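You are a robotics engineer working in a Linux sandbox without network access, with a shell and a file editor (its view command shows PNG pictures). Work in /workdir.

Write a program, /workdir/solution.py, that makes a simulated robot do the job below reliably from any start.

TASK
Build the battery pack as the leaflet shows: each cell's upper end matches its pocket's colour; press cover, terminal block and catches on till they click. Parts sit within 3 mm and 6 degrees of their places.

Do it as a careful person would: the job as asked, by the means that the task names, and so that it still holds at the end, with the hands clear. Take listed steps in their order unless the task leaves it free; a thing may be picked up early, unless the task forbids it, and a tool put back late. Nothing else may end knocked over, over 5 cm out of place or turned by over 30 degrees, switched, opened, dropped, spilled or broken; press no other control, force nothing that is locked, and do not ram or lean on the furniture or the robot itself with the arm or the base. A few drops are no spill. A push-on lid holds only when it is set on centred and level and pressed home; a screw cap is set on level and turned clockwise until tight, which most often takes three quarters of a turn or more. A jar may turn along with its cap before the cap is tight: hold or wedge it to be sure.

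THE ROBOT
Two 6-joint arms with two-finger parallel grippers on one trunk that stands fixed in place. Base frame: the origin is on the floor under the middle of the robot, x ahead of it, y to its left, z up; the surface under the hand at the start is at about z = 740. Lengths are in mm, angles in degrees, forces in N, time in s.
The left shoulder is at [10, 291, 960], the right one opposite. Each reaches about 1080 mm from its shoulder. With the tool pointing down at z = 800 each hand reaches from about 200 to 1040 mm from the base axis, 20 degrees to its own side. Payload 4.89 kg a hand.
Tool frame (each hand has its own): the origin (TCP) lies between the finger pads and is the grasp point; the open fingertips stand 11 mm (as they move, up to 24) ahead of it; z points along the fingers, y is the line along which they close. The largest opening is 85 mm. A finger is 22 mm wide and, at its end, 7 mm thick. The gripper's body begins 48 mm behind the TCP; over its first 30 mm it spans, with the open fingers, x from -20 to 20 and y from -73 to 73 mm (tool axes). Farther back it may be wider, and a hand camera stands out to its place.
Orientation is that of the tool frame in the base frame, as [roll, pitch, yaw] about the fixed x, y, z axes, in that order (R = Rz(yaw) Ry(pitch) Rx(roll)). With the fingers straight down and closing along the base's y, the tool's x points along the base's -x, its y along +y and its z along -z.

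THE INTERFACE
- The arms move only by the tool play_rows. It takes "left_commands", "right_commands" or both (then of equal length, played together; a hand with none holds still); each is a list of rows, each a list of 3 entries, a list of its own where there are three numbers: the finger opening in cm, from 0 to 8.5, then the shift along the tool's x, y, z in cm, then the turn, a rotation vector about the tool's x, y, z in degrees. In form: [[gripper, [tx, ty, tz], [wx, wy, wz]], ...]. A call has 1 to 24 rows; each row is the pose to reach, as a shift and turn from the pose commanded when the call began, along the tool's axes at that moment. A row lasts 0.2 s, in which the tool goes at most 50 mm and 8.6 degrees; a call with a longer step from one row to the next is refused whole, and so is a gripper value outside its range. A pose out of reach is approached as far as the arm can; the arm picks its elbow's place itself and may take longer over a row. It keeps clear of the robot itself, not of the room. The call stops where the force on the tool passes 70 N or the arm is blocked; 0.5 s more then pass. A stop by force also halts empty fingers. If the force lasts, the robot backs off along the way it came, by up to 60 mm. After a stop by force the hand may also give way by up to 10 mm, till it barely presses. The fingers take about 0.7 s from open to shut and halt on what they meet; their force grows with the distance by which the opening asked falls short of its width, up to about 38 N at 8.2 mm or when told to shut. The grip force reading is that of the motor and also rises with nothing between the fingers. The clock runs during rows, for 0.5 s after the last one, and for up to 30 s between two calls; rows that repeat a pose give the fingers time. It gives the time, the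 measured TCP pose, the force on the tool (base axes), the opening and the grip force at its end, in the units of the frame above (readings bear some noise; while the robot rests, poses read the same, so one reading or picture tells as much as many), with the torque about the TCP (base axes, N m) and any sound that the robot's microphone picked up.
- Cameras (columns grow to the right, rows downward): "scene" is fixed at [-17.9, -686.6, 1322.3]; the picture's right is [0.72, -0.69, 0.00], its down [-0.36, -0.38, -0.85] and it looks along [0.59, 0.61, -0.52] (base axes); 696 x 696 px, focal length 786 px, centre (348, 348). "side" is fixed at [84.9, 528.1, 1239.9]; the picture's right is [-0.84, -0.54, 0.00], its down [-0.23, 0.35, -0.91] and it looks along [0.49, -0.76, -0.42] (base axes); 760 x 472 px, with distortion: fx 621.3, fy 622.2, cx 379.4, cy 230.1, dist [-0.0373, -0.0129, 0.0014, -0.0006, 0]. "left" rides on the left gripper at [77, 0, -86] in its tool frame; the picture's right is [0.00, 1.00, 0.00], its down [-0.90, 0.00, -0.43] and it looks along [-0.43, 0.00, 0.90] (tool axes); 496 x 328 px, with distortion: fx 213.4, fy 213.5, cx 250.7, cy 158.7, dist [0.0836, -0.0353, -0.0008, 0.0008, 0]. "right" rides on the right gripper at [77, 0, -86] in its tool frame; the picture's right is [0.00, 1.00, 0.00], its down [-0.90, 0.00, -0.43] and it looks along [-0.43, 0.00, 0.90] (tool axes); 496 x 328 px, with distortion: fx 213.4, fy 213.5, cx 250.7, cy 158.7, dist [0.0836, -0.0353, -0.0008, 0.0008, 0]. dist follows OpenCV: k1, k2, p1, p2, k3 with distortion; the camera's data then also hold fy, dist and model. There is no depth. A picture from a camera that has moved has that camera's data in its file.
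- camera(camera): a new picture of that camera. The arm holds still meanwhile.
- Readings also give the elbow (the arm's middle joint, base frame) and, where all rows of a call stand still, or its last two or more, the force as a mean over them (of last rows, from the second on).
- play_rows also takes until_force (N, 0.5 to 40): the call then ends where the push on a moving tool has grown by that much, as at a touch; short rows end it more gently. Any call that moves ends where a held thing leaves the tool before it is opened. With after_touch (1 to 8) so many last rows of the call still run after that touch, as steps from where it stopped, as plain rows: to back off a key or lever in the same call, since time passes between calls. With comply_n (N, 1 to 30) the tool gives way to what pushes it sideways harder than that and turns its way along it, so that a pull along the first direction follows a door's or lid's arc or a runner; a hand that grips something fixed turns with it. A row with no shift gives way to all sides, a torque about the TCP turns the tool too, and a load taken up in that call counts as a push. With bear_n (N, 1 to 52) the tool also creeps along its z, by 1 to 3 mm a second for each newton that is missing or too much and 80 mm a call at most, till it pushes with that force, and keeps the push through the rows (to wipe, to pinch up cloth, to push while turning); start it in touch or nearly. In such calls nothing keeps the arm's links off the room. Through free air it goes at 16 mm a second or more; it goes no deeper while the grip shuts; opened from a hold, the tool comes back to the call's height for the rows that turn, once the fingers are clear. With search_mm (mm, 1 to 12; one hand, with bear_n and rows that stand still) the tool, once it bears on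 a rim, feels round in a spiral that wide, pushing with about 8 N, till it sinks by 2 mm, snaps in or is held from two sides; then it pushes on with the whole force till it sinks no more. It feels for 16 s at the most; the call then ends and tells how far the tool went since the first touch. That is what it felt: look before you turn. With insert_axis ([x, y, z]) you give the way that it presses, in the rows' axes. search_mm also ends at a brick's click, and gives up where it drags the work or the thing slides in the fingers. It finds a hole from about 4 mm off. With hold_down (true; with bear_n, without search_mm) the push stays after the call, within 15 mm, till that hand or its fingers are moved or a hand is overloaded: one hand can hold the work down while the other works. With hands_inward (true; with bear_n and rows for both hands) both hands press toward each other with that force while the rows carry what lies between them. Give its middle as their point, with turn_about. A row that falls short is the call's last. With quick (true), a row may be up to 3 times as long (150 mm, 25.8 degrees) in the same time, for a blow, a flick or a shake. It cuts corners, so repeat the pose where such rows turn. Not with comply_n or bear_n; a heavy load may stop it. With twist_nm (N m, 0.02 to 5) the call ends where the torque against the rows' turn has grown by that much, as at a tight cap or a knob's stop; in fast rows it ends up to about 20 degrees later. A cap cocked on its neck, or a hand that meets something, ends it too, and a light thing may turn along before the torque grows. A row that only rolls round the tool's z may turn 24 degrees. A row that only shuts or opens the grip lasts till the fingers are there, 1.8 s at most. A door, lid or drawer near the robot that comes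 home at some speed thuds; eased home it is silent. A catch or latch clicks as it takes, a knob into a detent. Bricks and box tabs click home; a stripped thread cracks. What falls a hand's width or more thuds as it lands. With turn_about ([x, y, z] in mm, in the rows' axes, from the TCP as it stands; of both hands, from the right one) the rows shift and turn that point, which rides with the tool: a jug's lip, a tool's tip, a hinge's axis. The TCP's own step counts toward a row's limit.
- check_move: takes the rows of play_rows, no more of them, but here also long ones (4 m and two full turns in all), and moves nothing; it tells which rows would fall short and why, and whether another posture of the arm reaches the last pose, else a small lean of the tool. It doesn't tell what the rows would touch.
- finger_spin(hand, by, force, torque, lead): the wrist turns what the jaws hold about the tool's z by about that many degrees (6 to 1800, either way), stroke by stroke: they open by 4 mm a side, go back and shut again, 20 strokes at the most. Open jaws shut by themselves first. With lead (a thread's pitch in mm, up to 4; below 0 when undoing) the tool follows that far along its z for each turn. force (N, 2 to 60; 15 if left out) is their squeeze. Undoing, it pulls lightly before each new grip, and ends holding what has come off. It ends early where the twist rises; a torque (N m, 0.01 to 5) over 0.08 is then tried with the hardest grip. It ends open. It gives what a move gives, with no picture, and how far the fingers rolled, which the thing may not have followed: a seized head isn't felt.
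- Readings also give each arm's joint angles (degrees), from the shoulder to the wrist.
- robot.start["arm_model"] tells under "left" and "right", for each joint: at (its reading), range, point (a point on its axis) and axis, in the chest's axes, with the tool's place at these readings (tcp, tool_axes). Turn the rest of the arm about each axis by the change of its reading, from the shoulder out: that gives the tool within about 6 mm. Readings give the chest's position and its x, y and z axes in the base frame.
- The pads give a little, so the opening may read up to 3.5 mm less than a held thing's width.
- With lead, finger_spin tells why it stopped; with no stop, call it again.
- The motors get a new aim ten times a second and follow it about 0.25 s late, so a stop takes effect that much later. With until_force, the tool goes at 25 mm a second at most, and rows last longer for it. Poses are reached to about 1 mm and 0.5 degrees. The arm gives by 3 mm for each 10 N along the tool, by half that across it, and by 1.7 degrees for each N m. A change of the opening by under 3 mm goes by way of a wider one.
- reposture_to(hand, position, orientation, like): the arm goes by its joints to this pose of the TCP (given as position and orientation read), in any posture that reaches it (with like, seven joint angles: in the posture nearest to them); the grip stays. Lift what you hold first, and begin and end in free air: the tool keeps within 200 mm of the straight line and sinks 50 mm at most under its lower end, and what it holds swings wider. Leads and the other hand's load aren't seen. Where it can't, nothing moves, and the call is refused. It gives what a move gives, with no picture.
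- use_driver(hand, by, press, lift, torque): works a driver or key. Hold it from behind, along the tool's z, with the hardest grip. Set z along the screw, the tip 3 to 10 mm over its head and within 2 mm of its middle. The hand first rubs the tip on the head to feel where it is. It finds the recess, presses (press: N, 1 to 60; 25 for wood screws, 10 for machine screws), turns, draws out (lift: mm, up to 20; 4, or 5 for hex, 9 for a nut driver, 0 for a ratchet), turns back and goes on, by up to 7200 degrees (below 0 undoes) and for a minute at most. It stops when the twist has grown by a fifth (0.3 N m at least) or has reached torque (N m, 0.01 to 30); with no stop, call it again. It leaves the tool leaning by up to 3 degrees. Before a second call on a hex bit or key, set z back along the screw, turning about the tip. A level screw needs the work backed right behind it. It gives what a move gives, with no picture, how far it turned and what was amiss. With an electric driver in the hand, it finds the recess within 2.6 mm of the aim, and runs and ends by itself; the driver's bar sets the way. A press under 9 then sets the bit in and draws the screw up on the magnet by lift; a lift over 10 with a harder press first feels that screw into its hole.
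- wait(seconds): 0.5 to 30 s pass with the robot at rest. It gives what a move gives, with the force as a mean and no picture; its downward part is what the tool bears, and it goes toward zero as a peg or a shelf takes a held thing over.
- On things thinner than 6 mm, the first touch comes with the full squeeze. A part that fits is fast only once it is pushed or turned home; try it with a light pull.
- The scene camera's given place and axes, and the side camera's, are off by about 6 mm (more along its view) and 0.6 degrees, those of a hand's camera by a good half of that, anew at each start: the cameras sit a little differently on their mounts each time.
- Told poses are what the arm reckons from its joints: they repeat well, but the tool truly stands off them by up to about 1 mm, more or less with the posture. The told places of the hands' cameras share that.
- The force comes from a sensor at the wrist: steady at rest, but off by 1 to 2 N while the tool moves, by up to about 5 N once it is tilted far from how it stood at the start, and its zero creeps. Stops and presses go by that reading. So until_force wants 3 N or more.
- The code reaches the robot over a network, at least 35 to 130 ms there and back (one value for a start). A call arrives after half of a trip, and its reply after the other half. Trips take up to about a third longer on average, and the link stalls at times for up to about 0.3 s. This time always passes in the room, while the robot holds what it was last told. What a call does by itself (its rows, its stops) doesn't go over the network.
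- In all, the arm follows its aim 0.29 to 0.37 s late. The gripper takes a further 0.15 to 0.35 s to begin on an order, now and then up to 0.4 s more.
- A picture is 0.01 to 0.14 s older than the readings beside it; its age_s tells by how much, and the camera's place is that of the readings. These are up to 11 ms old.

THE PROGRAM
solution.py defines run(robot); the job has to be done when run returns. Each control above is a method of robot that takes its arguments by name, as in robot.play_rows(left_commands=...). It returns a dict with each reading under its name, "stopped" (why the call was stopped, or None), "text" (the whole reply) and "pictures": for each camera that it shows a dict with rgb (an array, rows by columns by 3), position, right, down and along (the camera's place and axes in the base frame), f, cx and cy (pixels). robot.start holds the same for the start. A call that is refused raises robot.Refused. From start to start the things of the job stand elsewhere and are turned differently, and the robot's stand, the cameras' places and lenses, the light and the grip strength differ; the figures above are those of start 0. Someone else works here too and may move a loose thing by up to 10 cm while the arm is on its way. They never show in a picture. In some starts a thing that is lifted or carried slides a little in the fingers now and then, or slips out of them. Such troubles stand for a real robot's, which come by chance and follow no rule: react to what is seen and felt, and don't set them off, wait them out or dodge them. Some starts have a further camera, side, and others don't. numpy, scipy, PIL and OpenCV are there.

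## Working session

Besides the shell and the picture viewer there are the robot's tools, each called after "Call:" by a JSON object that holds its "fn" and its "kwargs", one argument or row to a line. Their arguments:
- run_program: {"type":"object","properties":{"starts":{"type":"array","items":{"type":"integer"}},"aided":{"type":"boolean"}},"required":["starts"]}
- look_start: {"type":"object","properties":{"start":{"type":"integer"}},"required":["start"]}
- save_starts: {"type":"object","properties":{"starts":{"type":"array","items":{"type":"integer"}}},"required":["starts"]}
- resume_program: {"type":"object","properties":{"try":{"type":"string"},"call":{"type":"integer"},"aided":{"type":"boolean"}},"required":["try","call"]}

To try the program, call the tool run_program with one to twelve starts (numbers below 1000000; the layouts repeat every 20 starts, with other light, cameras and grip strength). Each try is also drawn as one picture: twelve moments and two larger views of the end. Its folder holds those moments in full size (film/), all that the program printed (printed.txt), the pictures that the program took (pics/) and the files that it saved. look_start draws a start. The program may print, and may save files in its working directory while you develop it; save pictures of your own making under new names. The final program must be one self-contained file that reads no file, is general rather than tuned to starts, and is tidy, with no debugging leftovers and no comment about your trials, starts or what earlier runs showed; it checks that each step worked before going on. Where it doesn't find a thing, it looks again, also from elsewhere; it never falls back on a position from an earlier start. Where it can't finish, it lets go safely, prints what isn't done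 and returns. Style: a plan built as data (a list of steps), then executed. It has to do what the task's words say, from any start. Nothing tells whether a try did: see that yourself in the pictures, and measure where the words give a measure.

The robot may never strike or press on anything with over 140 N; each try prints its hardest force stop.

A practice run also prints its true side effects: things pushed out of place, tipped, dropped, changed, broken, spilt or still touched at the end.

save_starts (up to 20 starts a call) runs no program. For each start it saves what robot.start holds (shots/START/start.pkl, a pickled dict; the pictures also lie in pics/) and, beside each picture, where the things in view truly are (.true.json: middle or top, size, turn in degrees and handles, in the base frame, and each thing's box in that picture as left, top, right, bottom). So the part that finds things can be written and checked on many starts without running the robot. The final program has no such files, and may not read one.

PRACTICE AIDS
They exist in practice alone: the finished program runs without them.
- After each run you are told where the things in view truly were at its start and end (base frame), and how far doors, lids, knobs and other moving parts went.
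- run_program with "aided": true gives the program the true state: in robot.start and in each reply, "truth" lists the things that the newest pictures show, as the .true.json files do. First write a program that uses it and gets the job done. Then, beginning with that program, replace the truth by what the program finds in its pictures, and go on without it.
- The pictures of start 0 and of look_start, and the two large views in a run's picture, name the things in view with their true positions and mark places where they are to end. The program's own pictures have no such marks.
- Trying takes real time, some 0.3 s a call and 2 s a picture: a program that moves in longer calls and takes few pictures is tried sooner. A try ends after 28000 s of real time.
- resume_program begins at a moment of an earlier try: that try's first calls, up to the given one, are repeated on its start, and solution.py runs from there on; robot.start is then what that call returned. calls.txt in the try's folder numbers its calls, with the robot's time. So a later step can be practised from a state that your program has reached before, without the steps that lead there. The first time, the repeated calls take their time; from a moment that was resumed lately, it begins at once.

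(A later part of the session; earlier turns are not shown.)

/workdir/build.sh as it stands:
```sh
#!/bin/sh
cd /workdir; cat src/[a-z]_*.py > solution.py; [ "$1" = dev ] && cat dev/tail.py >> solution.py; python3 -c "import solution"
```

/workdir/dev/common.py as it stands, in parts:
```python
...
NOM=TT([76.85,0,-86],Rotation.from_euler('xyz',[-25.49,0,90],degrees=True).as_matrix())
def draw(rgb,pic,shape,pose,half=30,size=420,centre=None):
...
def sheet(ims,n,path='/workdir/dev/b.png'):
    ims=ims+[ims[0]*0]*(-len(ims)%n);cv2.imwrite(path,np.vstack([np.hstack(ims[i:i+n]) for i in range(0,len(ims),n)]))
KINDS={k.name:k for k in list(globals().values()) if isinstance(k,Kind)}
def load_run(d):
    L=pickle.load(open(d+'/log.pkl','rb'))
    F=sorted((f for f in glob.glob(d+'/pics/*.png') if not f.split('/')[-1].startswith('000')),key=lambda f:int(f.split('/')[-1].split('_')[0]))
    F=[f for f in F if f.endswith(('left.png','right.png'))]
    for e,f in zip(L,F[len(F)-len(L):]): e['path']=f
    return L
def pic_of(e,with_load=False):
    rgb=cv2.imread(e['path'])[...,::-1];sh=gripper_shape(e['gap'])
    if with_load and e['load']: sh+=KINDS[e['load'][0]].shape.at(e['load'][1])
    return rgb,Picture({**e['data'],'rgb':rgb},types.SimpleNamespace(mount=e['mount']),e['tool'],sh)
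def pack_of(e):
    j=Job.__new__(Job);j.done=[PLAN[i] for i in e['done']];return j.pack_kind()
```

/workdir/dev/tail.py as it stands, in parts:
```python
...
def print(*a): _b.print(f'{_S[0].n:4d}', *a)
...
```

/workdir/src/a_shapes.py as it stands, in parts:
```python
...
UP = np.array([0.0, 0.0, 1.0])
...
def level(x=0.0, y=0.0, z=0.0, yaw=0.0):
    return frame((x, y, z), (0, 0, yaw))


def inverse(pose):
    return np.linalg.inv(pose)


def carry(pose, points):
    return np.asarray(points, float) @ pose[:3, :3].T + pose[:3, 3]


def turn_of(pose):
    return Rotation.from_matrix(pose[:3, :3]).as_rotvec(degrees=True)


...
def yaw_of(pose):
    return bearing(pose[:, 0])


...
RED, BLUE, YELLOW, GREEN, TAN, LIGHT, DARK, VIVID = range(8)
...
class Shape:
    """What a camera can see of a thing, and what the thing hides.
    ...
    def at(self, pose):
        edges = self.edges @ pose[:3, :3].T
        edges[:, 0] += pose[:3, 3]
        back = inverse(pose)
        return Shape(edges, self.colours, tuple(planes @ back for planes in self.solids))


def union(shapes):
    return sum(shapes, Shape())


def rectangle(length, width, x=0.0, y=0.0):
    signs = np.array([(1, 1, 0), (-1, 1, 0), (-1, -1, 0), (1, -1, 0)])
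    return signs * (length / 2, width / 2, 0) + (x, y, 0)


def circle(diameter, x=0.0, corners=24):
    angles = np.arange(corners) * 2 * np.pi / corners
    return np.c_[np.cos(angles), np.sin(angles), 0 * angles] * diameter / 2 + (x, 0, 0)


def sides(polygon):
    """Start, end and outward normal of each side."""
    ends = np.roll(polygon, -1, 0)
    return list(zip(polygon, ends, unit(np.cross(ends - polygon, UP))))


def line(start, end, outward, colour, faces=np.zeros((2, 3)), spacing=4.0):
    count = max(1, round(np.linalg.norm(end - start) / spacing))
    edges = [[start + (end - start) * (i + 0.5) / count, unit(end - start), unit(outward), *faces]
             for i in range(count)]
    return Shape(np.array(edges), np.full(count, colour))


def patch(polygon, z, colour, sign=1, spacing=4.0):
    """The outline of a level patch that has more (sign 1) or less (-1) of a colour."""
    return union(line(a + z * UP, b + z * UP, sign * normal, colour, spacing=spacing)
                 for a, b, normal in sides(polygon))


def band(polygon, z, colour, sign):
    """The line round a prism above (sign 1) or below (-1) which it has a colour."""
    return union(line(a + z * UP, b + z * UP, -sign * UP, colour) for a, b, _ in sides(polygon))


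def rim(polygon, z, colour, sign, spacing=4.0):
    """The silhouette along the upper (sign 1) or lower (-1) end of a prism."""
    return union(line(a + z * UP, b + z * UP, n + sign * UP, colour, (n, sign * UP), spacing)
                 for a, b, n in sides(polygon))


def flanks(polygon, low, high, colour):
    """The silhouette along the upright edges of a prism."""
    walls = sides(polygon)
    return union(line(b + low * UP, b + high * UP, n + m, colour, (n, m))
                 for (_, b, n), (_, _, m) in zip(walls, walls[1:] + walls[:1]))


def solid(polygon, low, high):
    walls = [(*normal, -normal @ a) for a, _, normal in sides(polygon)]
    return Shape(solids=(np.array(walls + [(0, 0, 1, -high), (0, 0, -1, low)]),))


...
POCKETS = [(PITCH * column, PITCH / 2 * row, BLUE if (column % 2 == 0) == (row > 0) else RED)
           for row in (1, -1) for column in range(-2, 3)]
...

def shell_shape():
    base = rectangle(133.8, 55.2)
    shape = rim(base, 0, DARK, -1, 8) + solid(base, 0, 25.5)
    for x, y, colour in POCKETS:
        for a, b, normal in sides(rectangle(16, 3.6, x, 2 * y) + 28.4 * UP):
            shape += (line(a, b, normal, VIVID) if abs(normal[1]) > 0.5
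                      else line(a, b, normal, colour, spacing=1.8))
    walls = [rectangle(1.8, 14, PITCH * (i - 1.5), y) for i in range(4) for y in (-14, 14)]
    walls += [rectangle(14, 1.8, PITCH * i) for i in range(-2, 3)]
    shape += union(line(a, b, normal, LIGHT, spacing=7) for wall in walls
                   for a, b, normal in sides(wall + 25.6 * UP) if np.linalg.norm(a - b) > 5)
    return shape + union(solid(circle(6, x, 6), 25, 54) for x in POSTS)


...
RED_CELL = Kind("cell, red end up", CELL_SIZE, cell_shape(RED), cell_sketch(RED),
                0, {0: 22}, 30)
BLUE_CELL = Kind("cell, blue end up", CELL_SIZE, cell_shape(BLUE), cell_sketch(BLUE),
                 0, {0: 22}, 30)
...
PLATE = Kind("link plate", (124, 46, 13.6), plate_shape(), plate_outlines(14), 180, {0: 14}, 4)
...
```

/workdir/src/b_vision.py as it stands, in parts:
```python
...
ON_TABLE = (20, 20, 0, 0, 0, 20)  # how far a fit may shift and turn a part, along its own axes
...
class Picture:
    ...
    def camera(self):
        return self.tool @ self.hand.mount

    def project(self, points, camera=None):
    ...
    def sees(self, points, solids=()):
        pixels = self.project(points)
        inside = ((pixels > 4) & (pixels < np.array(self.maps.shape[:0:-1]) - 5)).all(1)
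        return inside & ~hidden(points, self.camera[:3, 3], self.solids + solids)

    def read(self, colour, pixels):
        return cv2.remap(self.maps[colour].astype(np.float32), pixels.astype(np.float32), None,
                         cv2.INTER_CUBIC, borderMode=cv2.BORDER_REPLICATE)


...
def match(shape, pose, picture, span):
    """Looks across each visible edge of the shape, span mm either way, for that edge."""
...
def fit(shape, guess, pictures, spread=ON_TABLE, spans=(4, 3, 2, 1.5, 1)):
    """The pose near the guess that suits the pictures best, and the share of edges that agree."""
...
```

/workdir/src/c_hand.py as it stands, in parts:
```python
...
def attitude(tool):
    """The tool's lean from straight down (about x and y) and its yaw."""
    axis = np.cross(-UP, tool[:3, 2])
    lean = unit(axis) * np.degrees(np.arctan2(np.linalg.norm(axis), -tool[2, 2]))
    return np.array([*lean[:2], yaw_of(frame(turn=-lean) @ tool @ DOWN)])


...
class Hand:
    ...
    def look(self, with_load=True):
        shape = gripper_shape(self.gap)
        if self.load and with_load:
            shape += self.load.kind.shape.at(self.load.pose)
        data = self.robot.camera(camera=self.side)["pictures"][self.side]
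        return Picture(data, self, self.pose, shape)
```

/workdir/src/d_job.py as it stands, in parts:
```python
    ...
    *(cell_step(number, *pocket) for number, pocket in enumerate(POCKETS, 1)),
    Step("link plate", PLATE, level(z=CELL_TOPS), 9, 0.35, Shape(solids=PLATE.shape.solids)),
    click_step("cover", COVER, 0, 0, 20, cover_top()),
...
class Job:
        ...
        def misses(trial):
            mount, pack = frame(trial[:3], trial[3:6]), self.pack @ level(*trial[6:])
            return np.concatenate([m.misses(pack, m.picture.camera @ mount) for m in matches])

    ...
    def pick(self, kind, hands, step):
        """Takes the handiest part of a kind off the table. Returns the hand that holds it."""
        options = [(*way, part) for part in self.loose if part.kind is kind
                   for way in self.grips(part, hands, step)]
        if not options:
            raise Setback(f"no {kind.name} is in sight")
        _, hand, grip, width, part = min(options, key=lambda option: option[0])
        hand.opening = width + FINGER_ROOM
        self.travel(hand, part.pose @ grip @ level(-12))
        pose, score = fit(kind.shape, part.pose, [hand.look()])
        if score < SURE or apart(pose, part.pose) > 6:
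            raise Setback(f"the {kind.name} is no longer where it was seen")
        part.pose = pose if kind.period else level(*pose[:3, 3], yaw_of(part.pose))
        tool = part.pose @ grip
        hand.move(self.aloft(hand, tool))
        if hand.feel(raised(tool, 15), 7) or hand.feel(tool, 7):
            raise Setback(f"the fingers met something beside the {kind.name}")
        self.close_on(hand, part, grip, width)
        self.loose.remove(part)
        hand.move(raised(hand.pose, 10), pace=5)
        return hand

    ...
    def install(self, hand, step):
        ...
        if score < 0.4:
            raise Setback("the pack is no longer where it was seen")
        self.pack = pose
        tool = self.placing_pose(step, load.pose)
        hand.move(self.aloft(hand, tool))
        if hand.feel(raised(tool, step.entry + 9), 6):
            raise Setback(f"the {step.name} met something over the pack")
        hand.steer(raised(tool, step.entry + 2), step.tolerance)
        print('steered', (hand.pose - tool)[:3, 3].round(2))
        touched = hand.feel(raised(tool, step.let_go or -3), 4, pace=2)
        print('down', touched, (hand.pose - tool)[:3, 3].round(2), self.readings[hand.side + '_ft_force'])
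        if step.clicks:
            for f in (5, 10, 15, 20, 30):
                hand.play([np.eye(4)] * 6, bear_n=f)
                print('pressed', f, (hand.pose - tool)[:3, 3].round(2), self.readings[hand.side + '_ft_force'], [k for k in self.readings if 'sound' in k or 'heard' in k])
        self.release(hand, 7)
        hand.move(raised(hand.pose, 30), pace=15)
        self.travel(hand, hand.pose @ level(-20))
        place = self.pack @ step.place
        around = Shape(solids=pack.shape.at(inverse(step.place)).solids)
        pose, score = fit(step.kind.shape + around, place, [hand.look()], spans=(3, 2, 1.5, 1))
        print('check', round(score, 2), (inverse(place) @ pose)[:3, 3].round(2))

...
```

```bash
cd /workdir && grep parts runs/006_start2/printed.txt; cat > dev/v.py <<'E'
exec(open('/workdir/dev/common.py').read())
L={e['n']:e for e in load_run('runs/006_start2')};ims=[]
e=L[189];rgb,p=pic_of(e)
q,s=fit(RED_CELL.shape,level(652,-6,740),[p]);print(s,q[:3,3],e['tool'][:3,3],attitude(e['tool']))
ims.append(draw(rgb,p,RED_CELL.shape,q,40,480))
ims.append(draw(rgb,p,RED_CELL.shape,q,200,480,(250,164)))
for n in (160,177):
    e=L[n];rgb,p=pic_of(e);k=KINDS[e['load'][0]]
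    ims.append(draw(rgb,p,k.shape,e['tool']@e['load'][1],55 if n<200 else 130,480,(250,190) if n<200 else (250,170)))
sheet(ims,4)
E
python3 dev/v.py
```

```text
  45 parts [('cell, red', 541, 154), ('cell, red', 417, 5), ('cell, red', 438, 124), ('cell, red', 474, -29), ('cell, red', 650, -6), ('cell, blu', 585, 218), ('cover', 573, -158), ('cell, blu', 485, 209), ('link plat', 451, -147), ('cell, blu', 393, 57), ('catch', 382, -184), ('cell, red', 382, -93), ('cell, blu', 534, 239), ('terminal ', 558, -28), ('catch', 455, -258)]
0.0 [652.  -6. 740.] [449.5 122.7 853.8] [-0.09572477  0.10409975 -2.39991273]
```

View /workdir/dev/b.png

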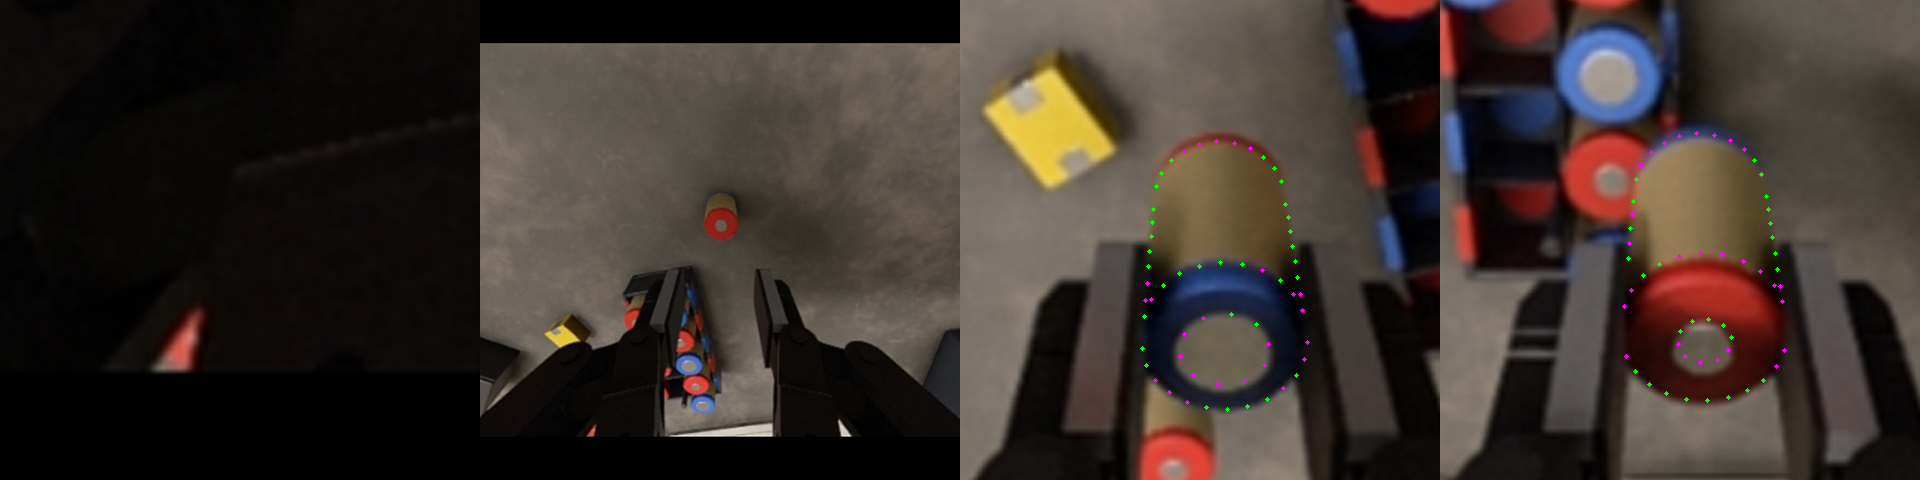

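```bash
cd /workdir && cat > dev/v.py <<'E'
exec(open('/workdir/dev/common.py').read())
L={e['n']:e for e in load_run('runs/006_start2')};ims=[]
e=L[189];rgb,p=pic_of(e)
for g in ((438,124),(439,124),(441,124)):
    q,s=fit(RED_CELL.shape,level(*g,740),[p]);print(s,q[:3,3],e['tool'][:3,3],attitude(e['tool']))
ims.append(draw(rgb,p,RED_CELL.shape,q,30,480))
for e in L.values():
    if e['by']=='pick' and len(ims)<4:
        rgb,p=pic_of(e);t=min(e['truth'],key=lambda t:np.linalg.norm(e['tool'][:2,3]-t['centre'][:2]));k=BLUE_CELL if t['tilt'] else RED_CELL
        q,s=fit(k.shape,level(*t['centre'][:2],740),[p]);print(s,q[:2,3]-t['centre'][:2]);ims.append(draw(rgb,p,k.shape,q,30,480))
for r in ('005','006'):
    for s in ('left','right'):
        m=[e['mount'] for e in load_run(f'runs/{r}_start2') if e['side']==s][-1];print(r,s,m[:3,3].round(2),turn_of(inverse(NOM)@m).round(2))
sheet(ims,4)
E
python3 dev/v.py
```

```text
1.0 [439.35269969 124.04512025 740.        ] [449.5 122.7 853.8] [-0.09572477  0.10409975 -2.39991273]
0.9705882352941176 [439.34548922 124.06325692 740.        ] [449.5 122.7 853.8] [-0.09572477  0.10409975 -2.39991273]
0.9444444444444444 [439.31002889 124.0760453  740.        ] [449.5 122.7 853.8] [-0.09572477  0.10409975 -2.39991273]
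0.9444444444444444 [0.0872267  0.29833805]
1.0 [0.36964225 0.32981515]
0.8333333333333334 [-0.0149865  -0.34288117]
005 left [ 82.45  -2.35 -85.74] [ 0.05 -0.11 -0.07]
005 right [ 77.59   1.01 -81.77] [ 0.1  -0.07 -0.12]
006 left [ 82.43  -2.96 -85.83] [ 0.04 -0.02  0.12]
006 right [ 76.82   1.03 -81.94] [ 0.29 -0.06 -0.25]
```

View /workdir/dev/b.png

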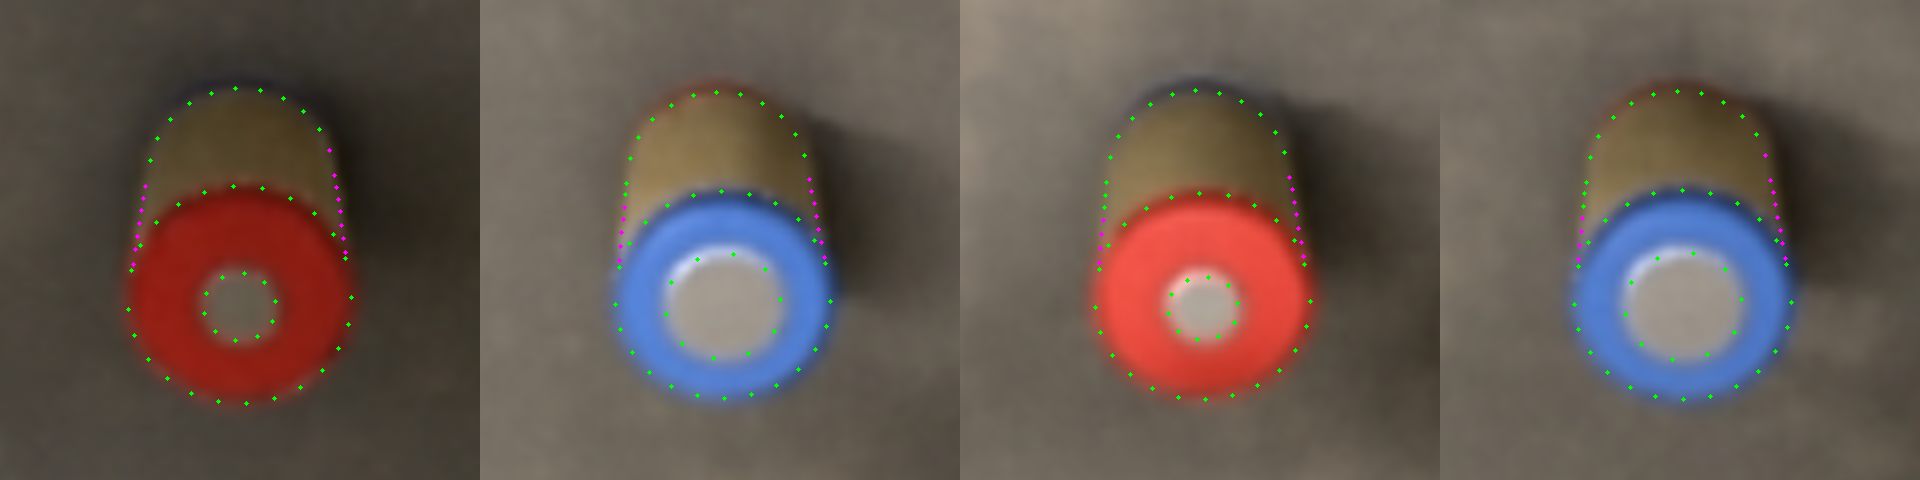

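```bash
cd /workdir && cat > dev/v.py <<'E'
exec(open('/workdir/dev/common.py').read())
L={e['n']:e for e in load_run('runs/006_start2')};ims=[]
e=L[189];rgb,p=pic_of(e);r=np.random.default_rng(0)
for sp in (ON_TABLE,(20,20,0,0,0,0)):
    o=[fit(RED_CELL.shape,level(437.5+r.normal()*.3,123.2+r.normal()*.3,740,r.uniform(-30,30)),[p],sp) for i in range(100)]
    print(np.sort([s for q,s in o])[:10].round(2))
E
python3 dev/v.py
```

```text
[0.06 0.11 0.19 0.25 0.32 0.33 0.44 0.49 0.5  0.53]
[0.92 0.94 0.94 0.94 0.94 0.94 0.94 0.94 0.94 0.94]
```

```bash
cd /workdir && python3 - <<'E'
s=open('src/d_job.py').read()
s=s.replace("pose, score = fit(kind.shape, part.pose, [hand.look()])","pose, score = fit(kind.shape, part.pose, [hand.look()], (20,20,0,0,0,20*bool(kind.period)))")
s=s.replace("[hand.look()], spans=(3, 2, 1.5, 1))","[hand.look()], (20,20,0,0,0,20*bool(step.kind.period)), spans=(3, 2, 1.5, 1))")
s=s.replace("        print('steered', (hand.pose - tool)[:3, 3].round(2))\n","")
open('src/d_job.py','w').write(s)
E
./build.sh dev
```

```text
(no output)
```

Call:
{"fn": "run_program", "kwargs": {
  "starts": [2],
  "aided": true
}}

```text
start 2: the program ran to its end; ended at 475 s after 284 calls; force stops 0; side effects: none; picture: runs/007_start2/film.png
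truly, at the start (base frame, mm): battery shell middle [568.0, 79.0, 767.0], turned 9.0 degrees; battery cell middle [383.0, -93.0, 761.0], turned -10.0 degrees; battery cell middle [585.0, 218.0, 761.0], turned 76.0 degrees; battery cell middle [541.0, 154.0, 761.0], turned 114.0 degrees; battery cell middle [475.0, -29.0, 761.0], turned 117.0 degrees; battery cell middle [486.0, 209.0, 761.0], turned 71.0 degrees; battery cell middle [652.0, -6.0, 761.0], turned -10.0 degrees; battery cell middle [395.0, 57.0, 761.0], turned 91.0 degrees; battery cell middle [419.0, 5.0, 761.0], turned 96.0 degrees; battery cell middle [535.0, 239.0, 761.0], turned 112.0 degrees; battery cell middle [439.0, 124.0, 761.0], turned -2.0 degrees; link plate middle [452.0, -146.0, 747.0], turned -106.0 degrees; battery cover middle [574.0, -159.0, 777.0], turned -123.0 degrees; terminal block middle [560.0, -27.0, 747.0], turned -154.0 degrees; release catch middle [383.0, -184.0, 749.0], turned -155.0 degrees; release catch middle [456.0, -258.0, 749.0], turned -169.0 degrees
truly, at the end (base frame, mm): battery shell middle [564.0, 82.0, 767.0], turned 8.0 degrees; battery cell middle [588.0, 98.0, 765.0], turned -22.0 degrees; battery cell middle [510.0, 86.0, 765.0], turned 74.0 degrees; battery cell middle [514.0, 61.0, 765.0], turned 146.0 degrees; battery cell middle [536.0, 91.0, 765.0], turned 136.0 degrees; battery cell middle [540.0, 65.0, 765.0], turned 58.0 degrees; battery cell middle [618.0, 76.0, 765.0], turned -16.0 degrees; battery cell middle [614.0, 102.0, 765.0], turned 120.0 degrees; battery cell middle [566.0, 69.0, 765.0], turned 101.0 degrees; battery cell middle [563.0, 95.0, 765.0], turned 117.0 degrees; battery cell middle [592.0, 72.0, 765.0], turned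 -147.0 degrees; link plate middle [564.0, 82.0, 794.0], turned -171.0 degrees; battery cover middle [564.0, 82.0, 805.0], turned -172.0 degrees; terminal block middle [560.0, -27.0, 747.0], turned -154.0 degrees; release catch middle [383.0, -184.0, 749.0], turned -155.0 degrees; release catch middle [456.0, -258.0, 749.0], turned -169.0 degrees
 0.  ]
 118 == cell 5
 127 held 0.59 [ 0.11 -0.35  0.  ] gap 22.0
 127 pack 0.85 [-0.95  0.25  0.  ] 8.99
 131 down True [ 0.31 -0.17  0.1 ] [0.4, 0.0, 0.1]
 135 check 0.97 [0.15 0.66 0.  ]
 135 == cell 6
 144 held 0.72 [-0.16 -0.32  0.  ] gap 22.0
 144 pack 0.78 [ 0.12 -0.33  0.  ] 9.05
 148 down False [-0.46 -0.4  13.1 ] [0.7, -0.5, -0.3]
 152 check 0.94 [-0.79 -0.51  0.  ]
 152 == cell 7
 161 held 0.47 [ 0.2  -0.46 -0.  ] gap 22.0
 161 pack 0.65 [-0.47 -0.43  0.  ] 9.01
 165 down False [-2.20e-01 -1.00e-02  1.29e+01] [0.4, -0.3, 0.2]
 169 check 0.92 [0.16 0.03 0.  ]
 169 == cell 8
 178 held 0.66 [-0.35 -0.24 -0.  ] gap 22.0
 178 pack 0.78 [-0.74  0.24  0.  ] 8.76
 182 down False [ 0.26  0.35 12.8 ] [0.6, 0.3, -0.5]
 186 check 0.92 [0.3  0.31 0.  ]
 186 == cell 9
 199 handover 0.8285714285714286 [ 1.46 -0.57 -0.02]
 209 held 0.67 [-0.32 -0.26  0.  ] gap 22.0
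 209 pack 0.69 [-0.06  0.43  0.  ] 8.79
 214 down False [-0.42 -0.7  13.41] [0.8, 0.8, -0.1]
 218 check 0.97 [-0.56  0.13  0.  ]
 218 == cell 10
 227 held 0.59 [-0.23 -0.27  0.  ] gap 22.0
 227 pack 0.75 [-1.05 -0.11  0.  ] 8.48
 236 down False [-0.08  0.38 13.6 ] [0.5, -0.1, 0.5]
 240 check 0.94 [0.1  0.56 0.  ]
 240 == link plate
 249 held 0.88 [ 0.09 -0.16 -0.  ] gap 14.0
 249 pack 0.87 [-0.32 -0.43  0.  ] 8.55
 255 down True [0.41 0.08 0.1 ] [0.5, 0.1, 0.1]
 259 check 0.81 [-0.35 -0.25  0.  ]
 259 == cover
 268 held 0.73 [-0.94 -0.23 -0.  ] gap 30.0
 268 pack 0.57 [-0.13  2.1   0.  ] 8.58
 277    [277] heard: snap
 277 down True [-0.5   0.21  0.1 ] [0.0, -1.0, -1.3]
 278 pressed 5 [-0.4   0.11  0.1 ] [-1.5, 0.1, 4.7] ['heard']
 279 pressed 10 [-0.2   0.11  0.1 ] [-2.1, 0.4, 9.3] ['heard']
 280 pressed 15 [-0.   -0.09 -0.  ] [-3.2, 1.0, 13.4] ['heard']
 281 pressed 20 [ 0.3  -0.09 -0.  ] [-3.2, -0.5, 19.3] ['heard']
 282 pressed 30 [ 0.8  -0.59 -5.6 ] [-5.0, 1.3, 25.8] ['heard']
Traceback (most recent call last):
  File "solution.py", line 1009, in run
    try: _run(_S[0])
         ~~~~^^^^^^^
  File "solution.py", line 970, in run
    job.perform(step)
    ~~~~~~~~~~~^^^^^^
  File "solution.py", line 962, in perform
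    self.install(self.fetch(step), step)
    ~~~~~~~~~~~~^^^^^^^^^^^^^^^^^^^^^^^^
  File "solution.py", line 953, in install
    hand.move(raised(hand.pose, 30), pace=15)
    ~~~~~~~~~^^^^^^^^^^^^^^^^^^^^^^^^^^^^^^^^
  File "solution.py", line 590, in move
    raise Setback(f"the {self.side} arm fell short of a pose")
<run_path>.Setback: the left arm fell short of a pose

 284 cpu 20
```

```bash
cd /workdir
cat > dev/v.py <<'E'
exec(open('/workdir/dev/common.py').read())
L=load_run('runs/007_start2');ims=[]
for e in L[-8:]:
    print(e['n'],e['by'],e['pack'][:2,3].round(1),round(yaw_of(e['pack']),1),[(t['name'][-5:],t['centre'],t['yaw']) for t in e['truth'] if t['name'] in('battery shell','link plate')])
e=L[-1];rgb,p=pic_of(e,True);k=pack_of(e);q,s=fit(k.shape,e['pack'],[p]);print(q[:2,3],s)
ims.append(draw(rgb,p,k.shape,q,80,640));ims.append(draw(rgb,p,k.shape+PLATE.shape.at(level(z=47)),e['pack'],80,640))
sheet(ims,2)
E
python3 dev/v.py
```

```text
220 pick [564.5  79.8] 8.8 [('shell', [564.0, 79.0, 767.0], 9.0), ('plate', [452.0, -146.0, 747.0], -106.0)]
227 install [564.5  79.8] 8.8 [('shell', [564.0, 79.0, 767.0], 9.0), ('plate', [452.0, -146.0, 747.0], -106.0)]
240 install [563.5  79.6] 8.5 [('shell', [564.0, 79.0, 767.0], 9.0), ('plate', [452.0, -146.0, 747.0], -106.0)]
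242 pick [563.5  79.6] 8.5 [('shell', [564.0, 79.0, 767.0], 9.0), ('plate', [452.0, -146.0, 747.0], -106.0)]
249 install [563.5  79.6] 8.5 [('shell', [564.0, 79.0, 767.0], 9.0), ('plate', [549.0, 168.0, 837.0], -171.0)]
259 install [563.2  79.2] 8.6 [('shell', [564.0, 79.0, 767.0], 9.0), ('plate', [563.0, 79.0, 794.0], -171.0)]
261 pick [563.2  79.2] 8.6 [('shell', [564.0, 79.0, 767.0], 9.0), ('plate', [563.0, 79.0, 794.0], -171.0)]
268 install [563.2  79.2] 8.6 [('shell', [564.0, 79.0, 767.0], 9.0), ('plate', [563.0, 79.0, 794.0], -171.0)]
[563.03561615  81.30792015] 0.5714285714285714
```

View /workdir/dev/b.png

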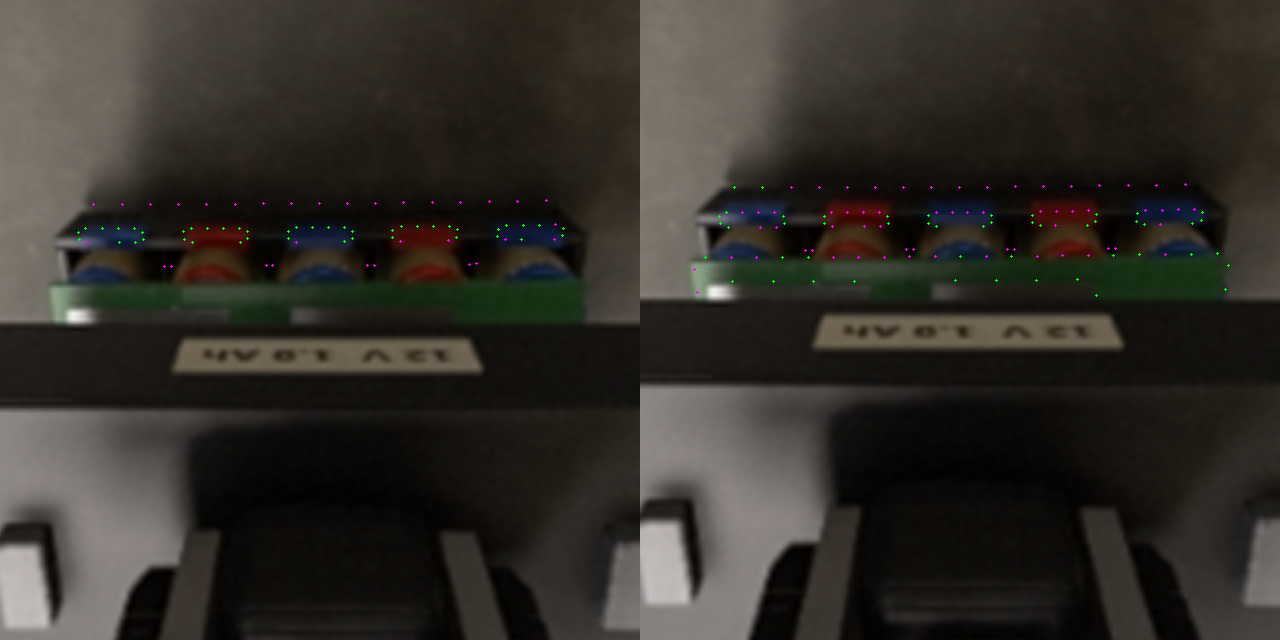

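```bash
cd /workdir && cat > dev/v.py <<'E'
exec(open('/workdir/dev/common.py').read())
L=load_run('runs/007_start2');ims=[]
def rect(rgb,p,pose,w=150,h=50,k=6):
    g=np.stack(np.meshgrid((np.arange(w*k)/k-w/2),40-(np.arange(h*k)/k)),-1).reshape(-1,2)
    sg=np.sign(carry(inverse(pose),p.camera[:3,3])[1])
    u=p.project(carry(pose,np.c_[g[:,0],np.full(len(g),27.9*sg),g[:,1]])).reshape(h*k,w*k,2).astype(np.float32)
    im=cv2.remap(np.clip(rgb[...,::-1]*1.8,0,255).astype(np.uint8),u,None,cv2.INTER_CUBIC)
    for z in (0,10,20,22,28): cv2.line(im,(0,(40-z)*k),(60,(40-z)*k),(0,255,0));cv2.line(im,(500,(40-z)*k),(560,(40-z)*k),(0,255,0))
    return im
c=[]
for e in L[20:]:
    cam=e['tool']@e['mount'];d=carry(inverse(e['pack']),cam[:3,3]);rgb,p=pic_of(e,True)
    if p.sees(carry(e['pack'],rectangle(134,55)+20*UP)).all(): c.append((abs(d[1])/np.linalg.norm(d)**2,e['n'],rect(rgb,p,e['pack'])))
c.sort(key=lambda x:-x[0]);print([x[1] for x in c[:4]])
sheet([x[2] for x in c[:4]],2)
E
python3 dev/v.py
```

```text
[47, 81, 249, 209]
```

View /workdir/dev/b.png

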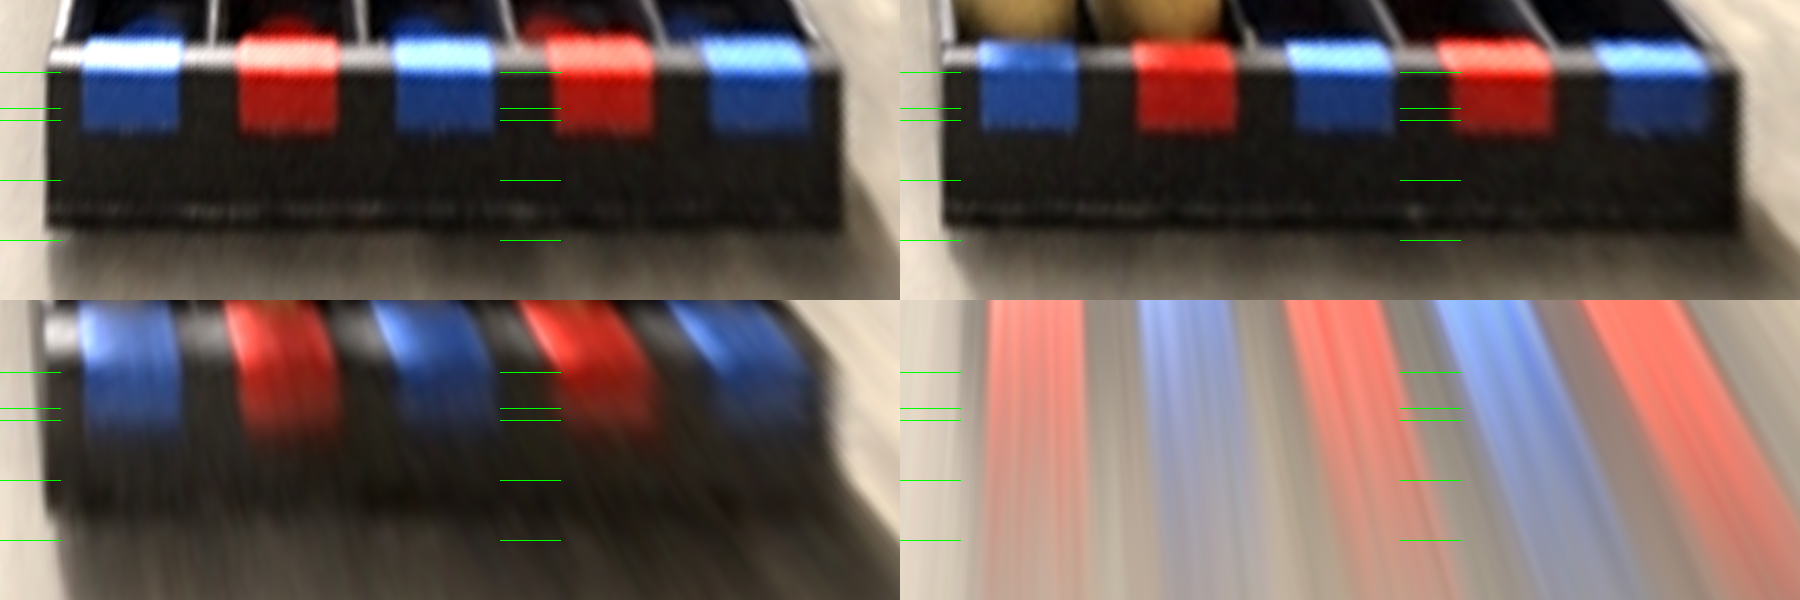

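```bash
cd /workdir && cat > dev/v.py <<'E'
exec(open('/workdir/dev/common.py').read())
np.set_printoptions(suppress=True,linewidth=200,precision=2)
for r in ('005','007'):
    L=[e for e in load_run(f'runs/{r}_start2') if e['by']=='install'];D=[]
    for a,b in zip(L[1::2],L[2::2]):
        k=pack_of(b);qa,sa=fit(k.shape,b['pack'],[pic_of(a,True)[1]]);qb,sb=fit(k.shape,b['pack'],[pic_of(b,True)[1]])
        d=inverse(qa)@qb;D.append([*d[:2,3],yaw_of(d),sa,sb])
    print(np.array(D).T)
E
python3 dev/v.py; python3 - <<'E'
s=open('/workdir/src/a_shapes.py').read()
s=s.replace('''    for x, y, colour in POCKETS:
        for a, b, normal in sides(rectangle(16, 3.6, x, 2 * y) + 28.4 * UP):
            shape += (line(a, b, normal, VIVID) if abs(normal[1]) > 0.5
                      else line(a, b, normal, colour, spacing=1.8))
''','''    shape += union(tab(colour).at(level(x, 2 * y, yaw=180 * (y < 0))) for x, y, colour in POCKETS)
''')
s=s.replace('''def shell_shape():''','''def tab(colour):
    """A pocket's colour mark, which lies on the shell's rim and runs down its outer wall."""
    outer, left, inner, right = sides(rectangle(16, 3.6) + 28.4 * UP)
    a, b, out = outer
    drop, from_outside = 10.2 * UP, (out - 0.2 * UP, -UP)
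    return (line(*outer, VIVID, (out, UP)) + line(*inner, VIVID)
            + line(*left, colour, spacing=1.8) + line(*right, colour, spacing=1.8)
            + line(a - drop, b - drop, -UP, colour, from_outside)
            + line(a, a - drop, a - b, colour, from_outside, 5)
            + line(b, b - drop, b - a, colour, from_outside, 5))


def shell_shape():''')
open('/workdir/src/a_shapes.py','w').write(s)
s=open('/workdir/src/d_job.py').read()
s=s.replace("Shape(solids=PLATE.shape.solids)","PLATE.shape")
open('/workdir/src/d_job.py','w').write(s)
E
echo; python3 dev/v.py
cat > dev/v2.py <<'E'
exec(open('/workdir/dev/common.py').read())
np.set_printoptions(suppress=True,linewidth=200,precision=2)
PAD=level(z=18)
for r in ('005','006','007'):
    D=[]
    for e in load_run(f'runs/{r}_start2'):
        if e['by']=='install' and e['load']:
            k=KINDS[e['load'][0]];g=e['tool']@PAD
            q,s=fit(k.shape.at(inverse(PAD)@e['load'][1]),g,[pic_of(e)[1]],(6,.7,6,0,10,0),(6,4,3,2,1.5,1));d=inverse(g)@q
            foot=(PAD@d@inverse(PAD)@e['load'][1]-e['load'][1])[:3,3]
            D.append([*foot,turn_of(d)[1],s])
    print(np.array(D).T)
E
echo; python3 dev/v2.py
```

```text
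[[-0.51  0.14 -0.26  0.2  -0.08  0.23 -0.41 -0.14  0.24 -0.33  0.42]
 [ 0.11  0.11  0.02 -0.2  -0.66  0.06 -0.07 -0.31  0.07 -0.17  1.51]
 [ 0.03 -0.01 -0.02 -0.04  0.07 -0.01  0.1   0.12 -0.13 -0.14  1.04]
 [ 0.93  0.93  0.93  0.95  0.84  0.67  0.87  0.8   0.79  0.75  0.8 ]
 [ 0.86  0.89  0.83  0.85  0.86  0.62  0.83  0.74  0.77  0.87  0.55]]
[[-0.18  0.03  0.07  0.26  0.13  0.4  -0.53 -0.01 -0.37 -0.35 -0.25]
 [ 0.1   0.06  0.04  0.16 -0.51 -0.2   0.1  -0.07 -0.17 -0.5   1.9 ]
 [-0.06 -0.08 -0.09  0.05  0.09 -0.01  0.01  0.11 -0.05  0.05  0.33]
 [ 0.97  0.92  0.91  0.96  0.91  0.69  0.85  0.81  0.77  0.76  0.95]
 [ 0.86  0.92  0.84  0.85  0.77  0.65  0.78  0.69  0.75  0.87  0.57]]

[[-0.56  0.14 -0.27  0.2  -0.11  0.24 -0.41 -0.16  0.28 -0.39  0.17]
 [ 0.04  0.11 -0.07 -0.2  -0.77  0.2  -0.07 -0.27  0.03 -0.37 -0.19]
 [ 0.05 -0.01 -0.08 -0.04  0.12  0.05  0.1   0.17 -0.28 -0.18  0.16]
 [ 0.93  0.93  0.93  0.95  0.84  0.65  0.87  0.8   0.74  0.75  0.78]
 [ 0.84  0.89  0.81  0.85  0.85  0.59  0.83  0.69  0.77  0.81  0.73]]
[[-0.19  0.03  0.05  0.26  0.14  0.39 -0.54 -0.04 -0.24 -0.49  0.22]
 [ 0.05  0.06  0.01  0.16 -0.3  -0.16  0.1  -0.02 -0.16 -0.75 -0.05]
 [-0.07 -0.08 -0.16  0.05  0.27  0.06  0.02  0.28 -0.25 -0.1   0.39]
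 [ 0.97  0.92  0.91  0.96  0.91  0.64  0.85  0.81  0.72  0.76  0.8 ]
 [ 0.85  0.92  0.81  0.85  0.78  0.57  0.77  0.62  0.75  0.82  0.62]]

[[ 1.72 -2.18  2.47 -2.29  1.87 -1.88  0.76 -2.35  1.91 -2.29  0.09 -1.32]
 [-0.21  0.27 -0.46  0.33  0.18  0.41  0.33  0.1  -0.03  0.47  0.45  0.33]
 [ 0.06  2.08 -1.55  2.77 -0.22  2.1   1.88  2.33 -0.01  3.22 -0.44  0.45]
 [ 2.74 -0.46  1.99 -0.27  2.71 -0.48  2.94 -0.5   2.54 -0.26 -0.26 -0.58]
 [ 0.66  0.79  0.62  0.71  0.65  0.75  0.66  0.76  0.6   0.78  0.92  0.73]]
[[ 0.95 -2.21  2.81 -1.74  1.02 -2.04  0.12 -2.8 ]
 [-0.6  -0.04 -0.71  0.02 -0.28 -0.11 -0.04  0.05]
 [ 1.09  2.49 -0.87  1.57 -0.08  2.    2.39  1.93]
 [ 2.17 -0.39  2.81 -0.78  2.21 -0.58  2.63 -0.49]
 [ 0.68  0.71  0.67  0.69  0.75  0.79  0.55  0.75]]
[[ 0.9  -1.84  2.37 -1.86  1.09 -2.16  0.26 -2.15  2.77 -2.09  0.19 -1.35]
 [-0.26 -0.09 -0.77  0.07 -0.34 -0.19 -0.27 -0.02 -0.52 -0.2  -0.07 -0.19]
 [ 1.74  2.03 -0.77  2.61  0.24  2.32  1.59  2.75 -1.2   3.28 -0.39  0.3 ]
 [ 2.84 -0.4   2.83  0.34  2.11 -0.54  2.41  0.25  3.39  0.58 -0.1  -0.82]
 [ 0.58  0.71  0.67  0.71  0.74  0.85  0.59  0.71  0.62  0.82  0.92  0.75]]
```

```bash
cd /workdir && cat > dev/v.py <<'E'
exec(open('/workdir/dev/common.py').read())
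np.set_printoptions(suppress=True,linewidth=200,precision=2)
L=[e for e in load_run(f'runs/007_start2') if e['by']=='install' and e['load']];ims=[]
for e in (L[0],L[1],L[6],L[5]):
    rgb,p=pic_of(e);k=KINDS[e['load'][0]];rgb=(255*(rgb/255.)**.6).astype(np.uint8)
    ims.append(draw(rgb,p,k.shape,e['tool']@e['load'][1],42,480,(256,188)))
sheet(ims,4)
E
python3 dev/v.py
```

```text
(no output)
```

View /workdir/dev/b.png

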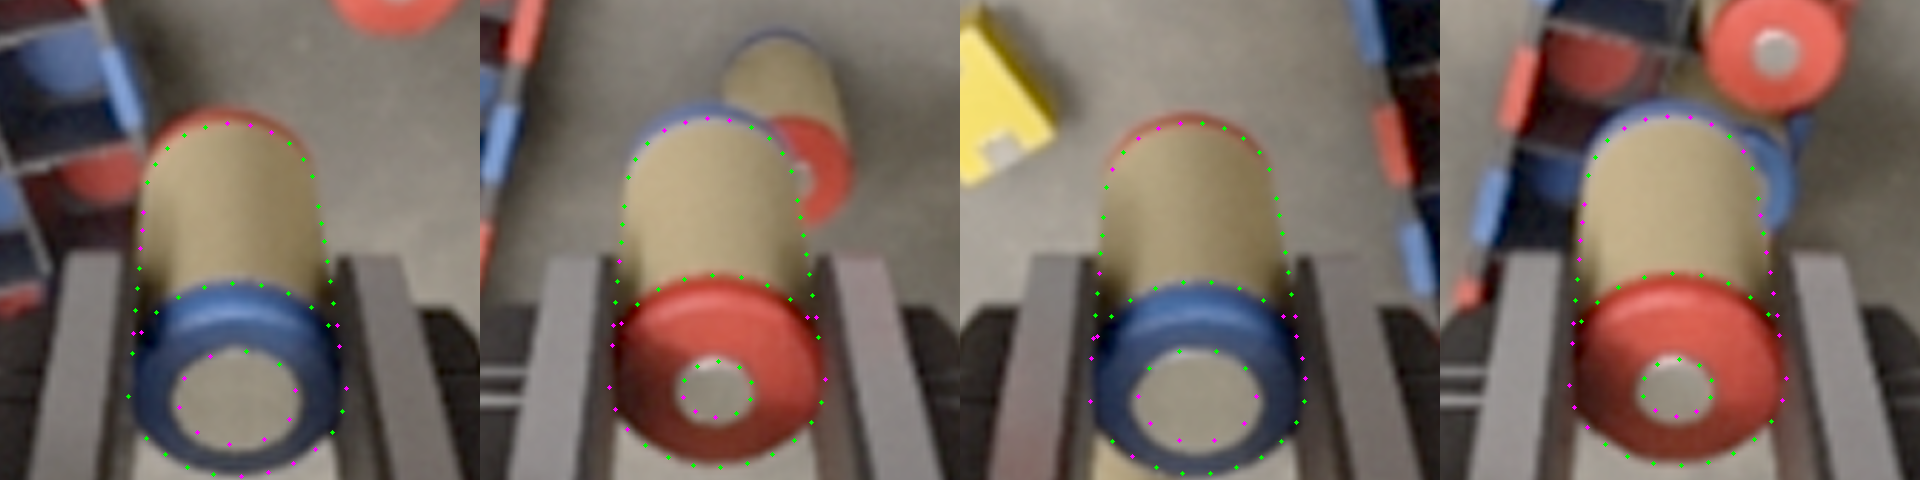

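```bash
cd /workdir && cat > dev/v.py <<'E'
exec(open('/workdir/dev/common.py').read())
np.set_printoptions(suppress=True,linewidth=200,precision=2)
from scipy.optimize import least_squares
def ring(d,z,n): 
    return d,z
def shp(c,v):
    o=BLUE if c==RED else RED
    return (rim(circle(v[0]),v[1],c,1)+band(circle(v[2]),v[3],c,1)+patch(circle(v[4],corners=12),v[5],c,-1)+flanks(circle(v[6]),7,35,TAN)
        +band(circle(v[6]),v[7],TAN,1)+solid(circle(21.4),.5,41.3))
for c,K in ((RED,RED_CELL),(BLUE,BLUE_CELL)):
    V=[]
    for r in ('005','007'):
        for e in load_run(f'runs/{r}_start2'):
            if e['by']=='install' and e['load'] and e['load'][0]==K.name: V.append((pic_of(e)[1],e['tool']@e['load'][1]))
            elif e['by']=='pick' and len(e['done'])<10:
                t=min(e['truth'],key=lambda t:np.linalg.norm(e['tool'][:2,3]-t['centre'][:2]))
                if bool(t['tilt'])==(c==BLUE): p=pic_of(e)[1];V.append((p,fit(K.shape,level(*t['centre'][:2],740),[p],(9,9,0,0,0,0))[0]))
    v=np.array([22,41.3,22,38.2,8.3 if c==RED else 13.6,42.3,22,4.1]);v0=v.copy();xy=np.zeros((len(V),2))
    for it in range(3):
        S=shp(c,v);M=[match(S,q@level(*d),p,1) for (p,q),d in zip(V,xy)]
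        I=[np.array([np.argmin(np.linalg.norm(S.edges[:,0]-pt,axis=1)) for pt in m.points]) for m in M]
        def f(x):
            E=shp(c,x[:8]).edges[:,0];o=[]
            for m,i,(p,q),d in zip(M,I,V,x[8:].reshape(-1,2)): m.points=E[i];o.append(m.misses(q@level(*d)))
            return np.concatenate(o+[x[8:]*2,(x[:8]-v0)*.3])
        r=least_squares(f,np.r_[v,xy.ravel()],loss='soft_l1',f_scale=.5,max_nfev=6);v=r.x[:8];xy=r.x[8:].reshape(-1,2)
    print(K.name,len(V),v,np.median(abs(r.fun)),abs(xy).max())
E
python3 dev/v.py
```

```text
cell, red end up 22 [22.21 40.55 21.39 37.83  8.29 42.39 23.21  7.23] 0.2636314906799016 0.3292116369778918
cell, blue end up 18 [22.59 40.58 21.33 38.19 13.69 43.17 23.21  3.25] 0.28111432090515 0.37642087801512136
```

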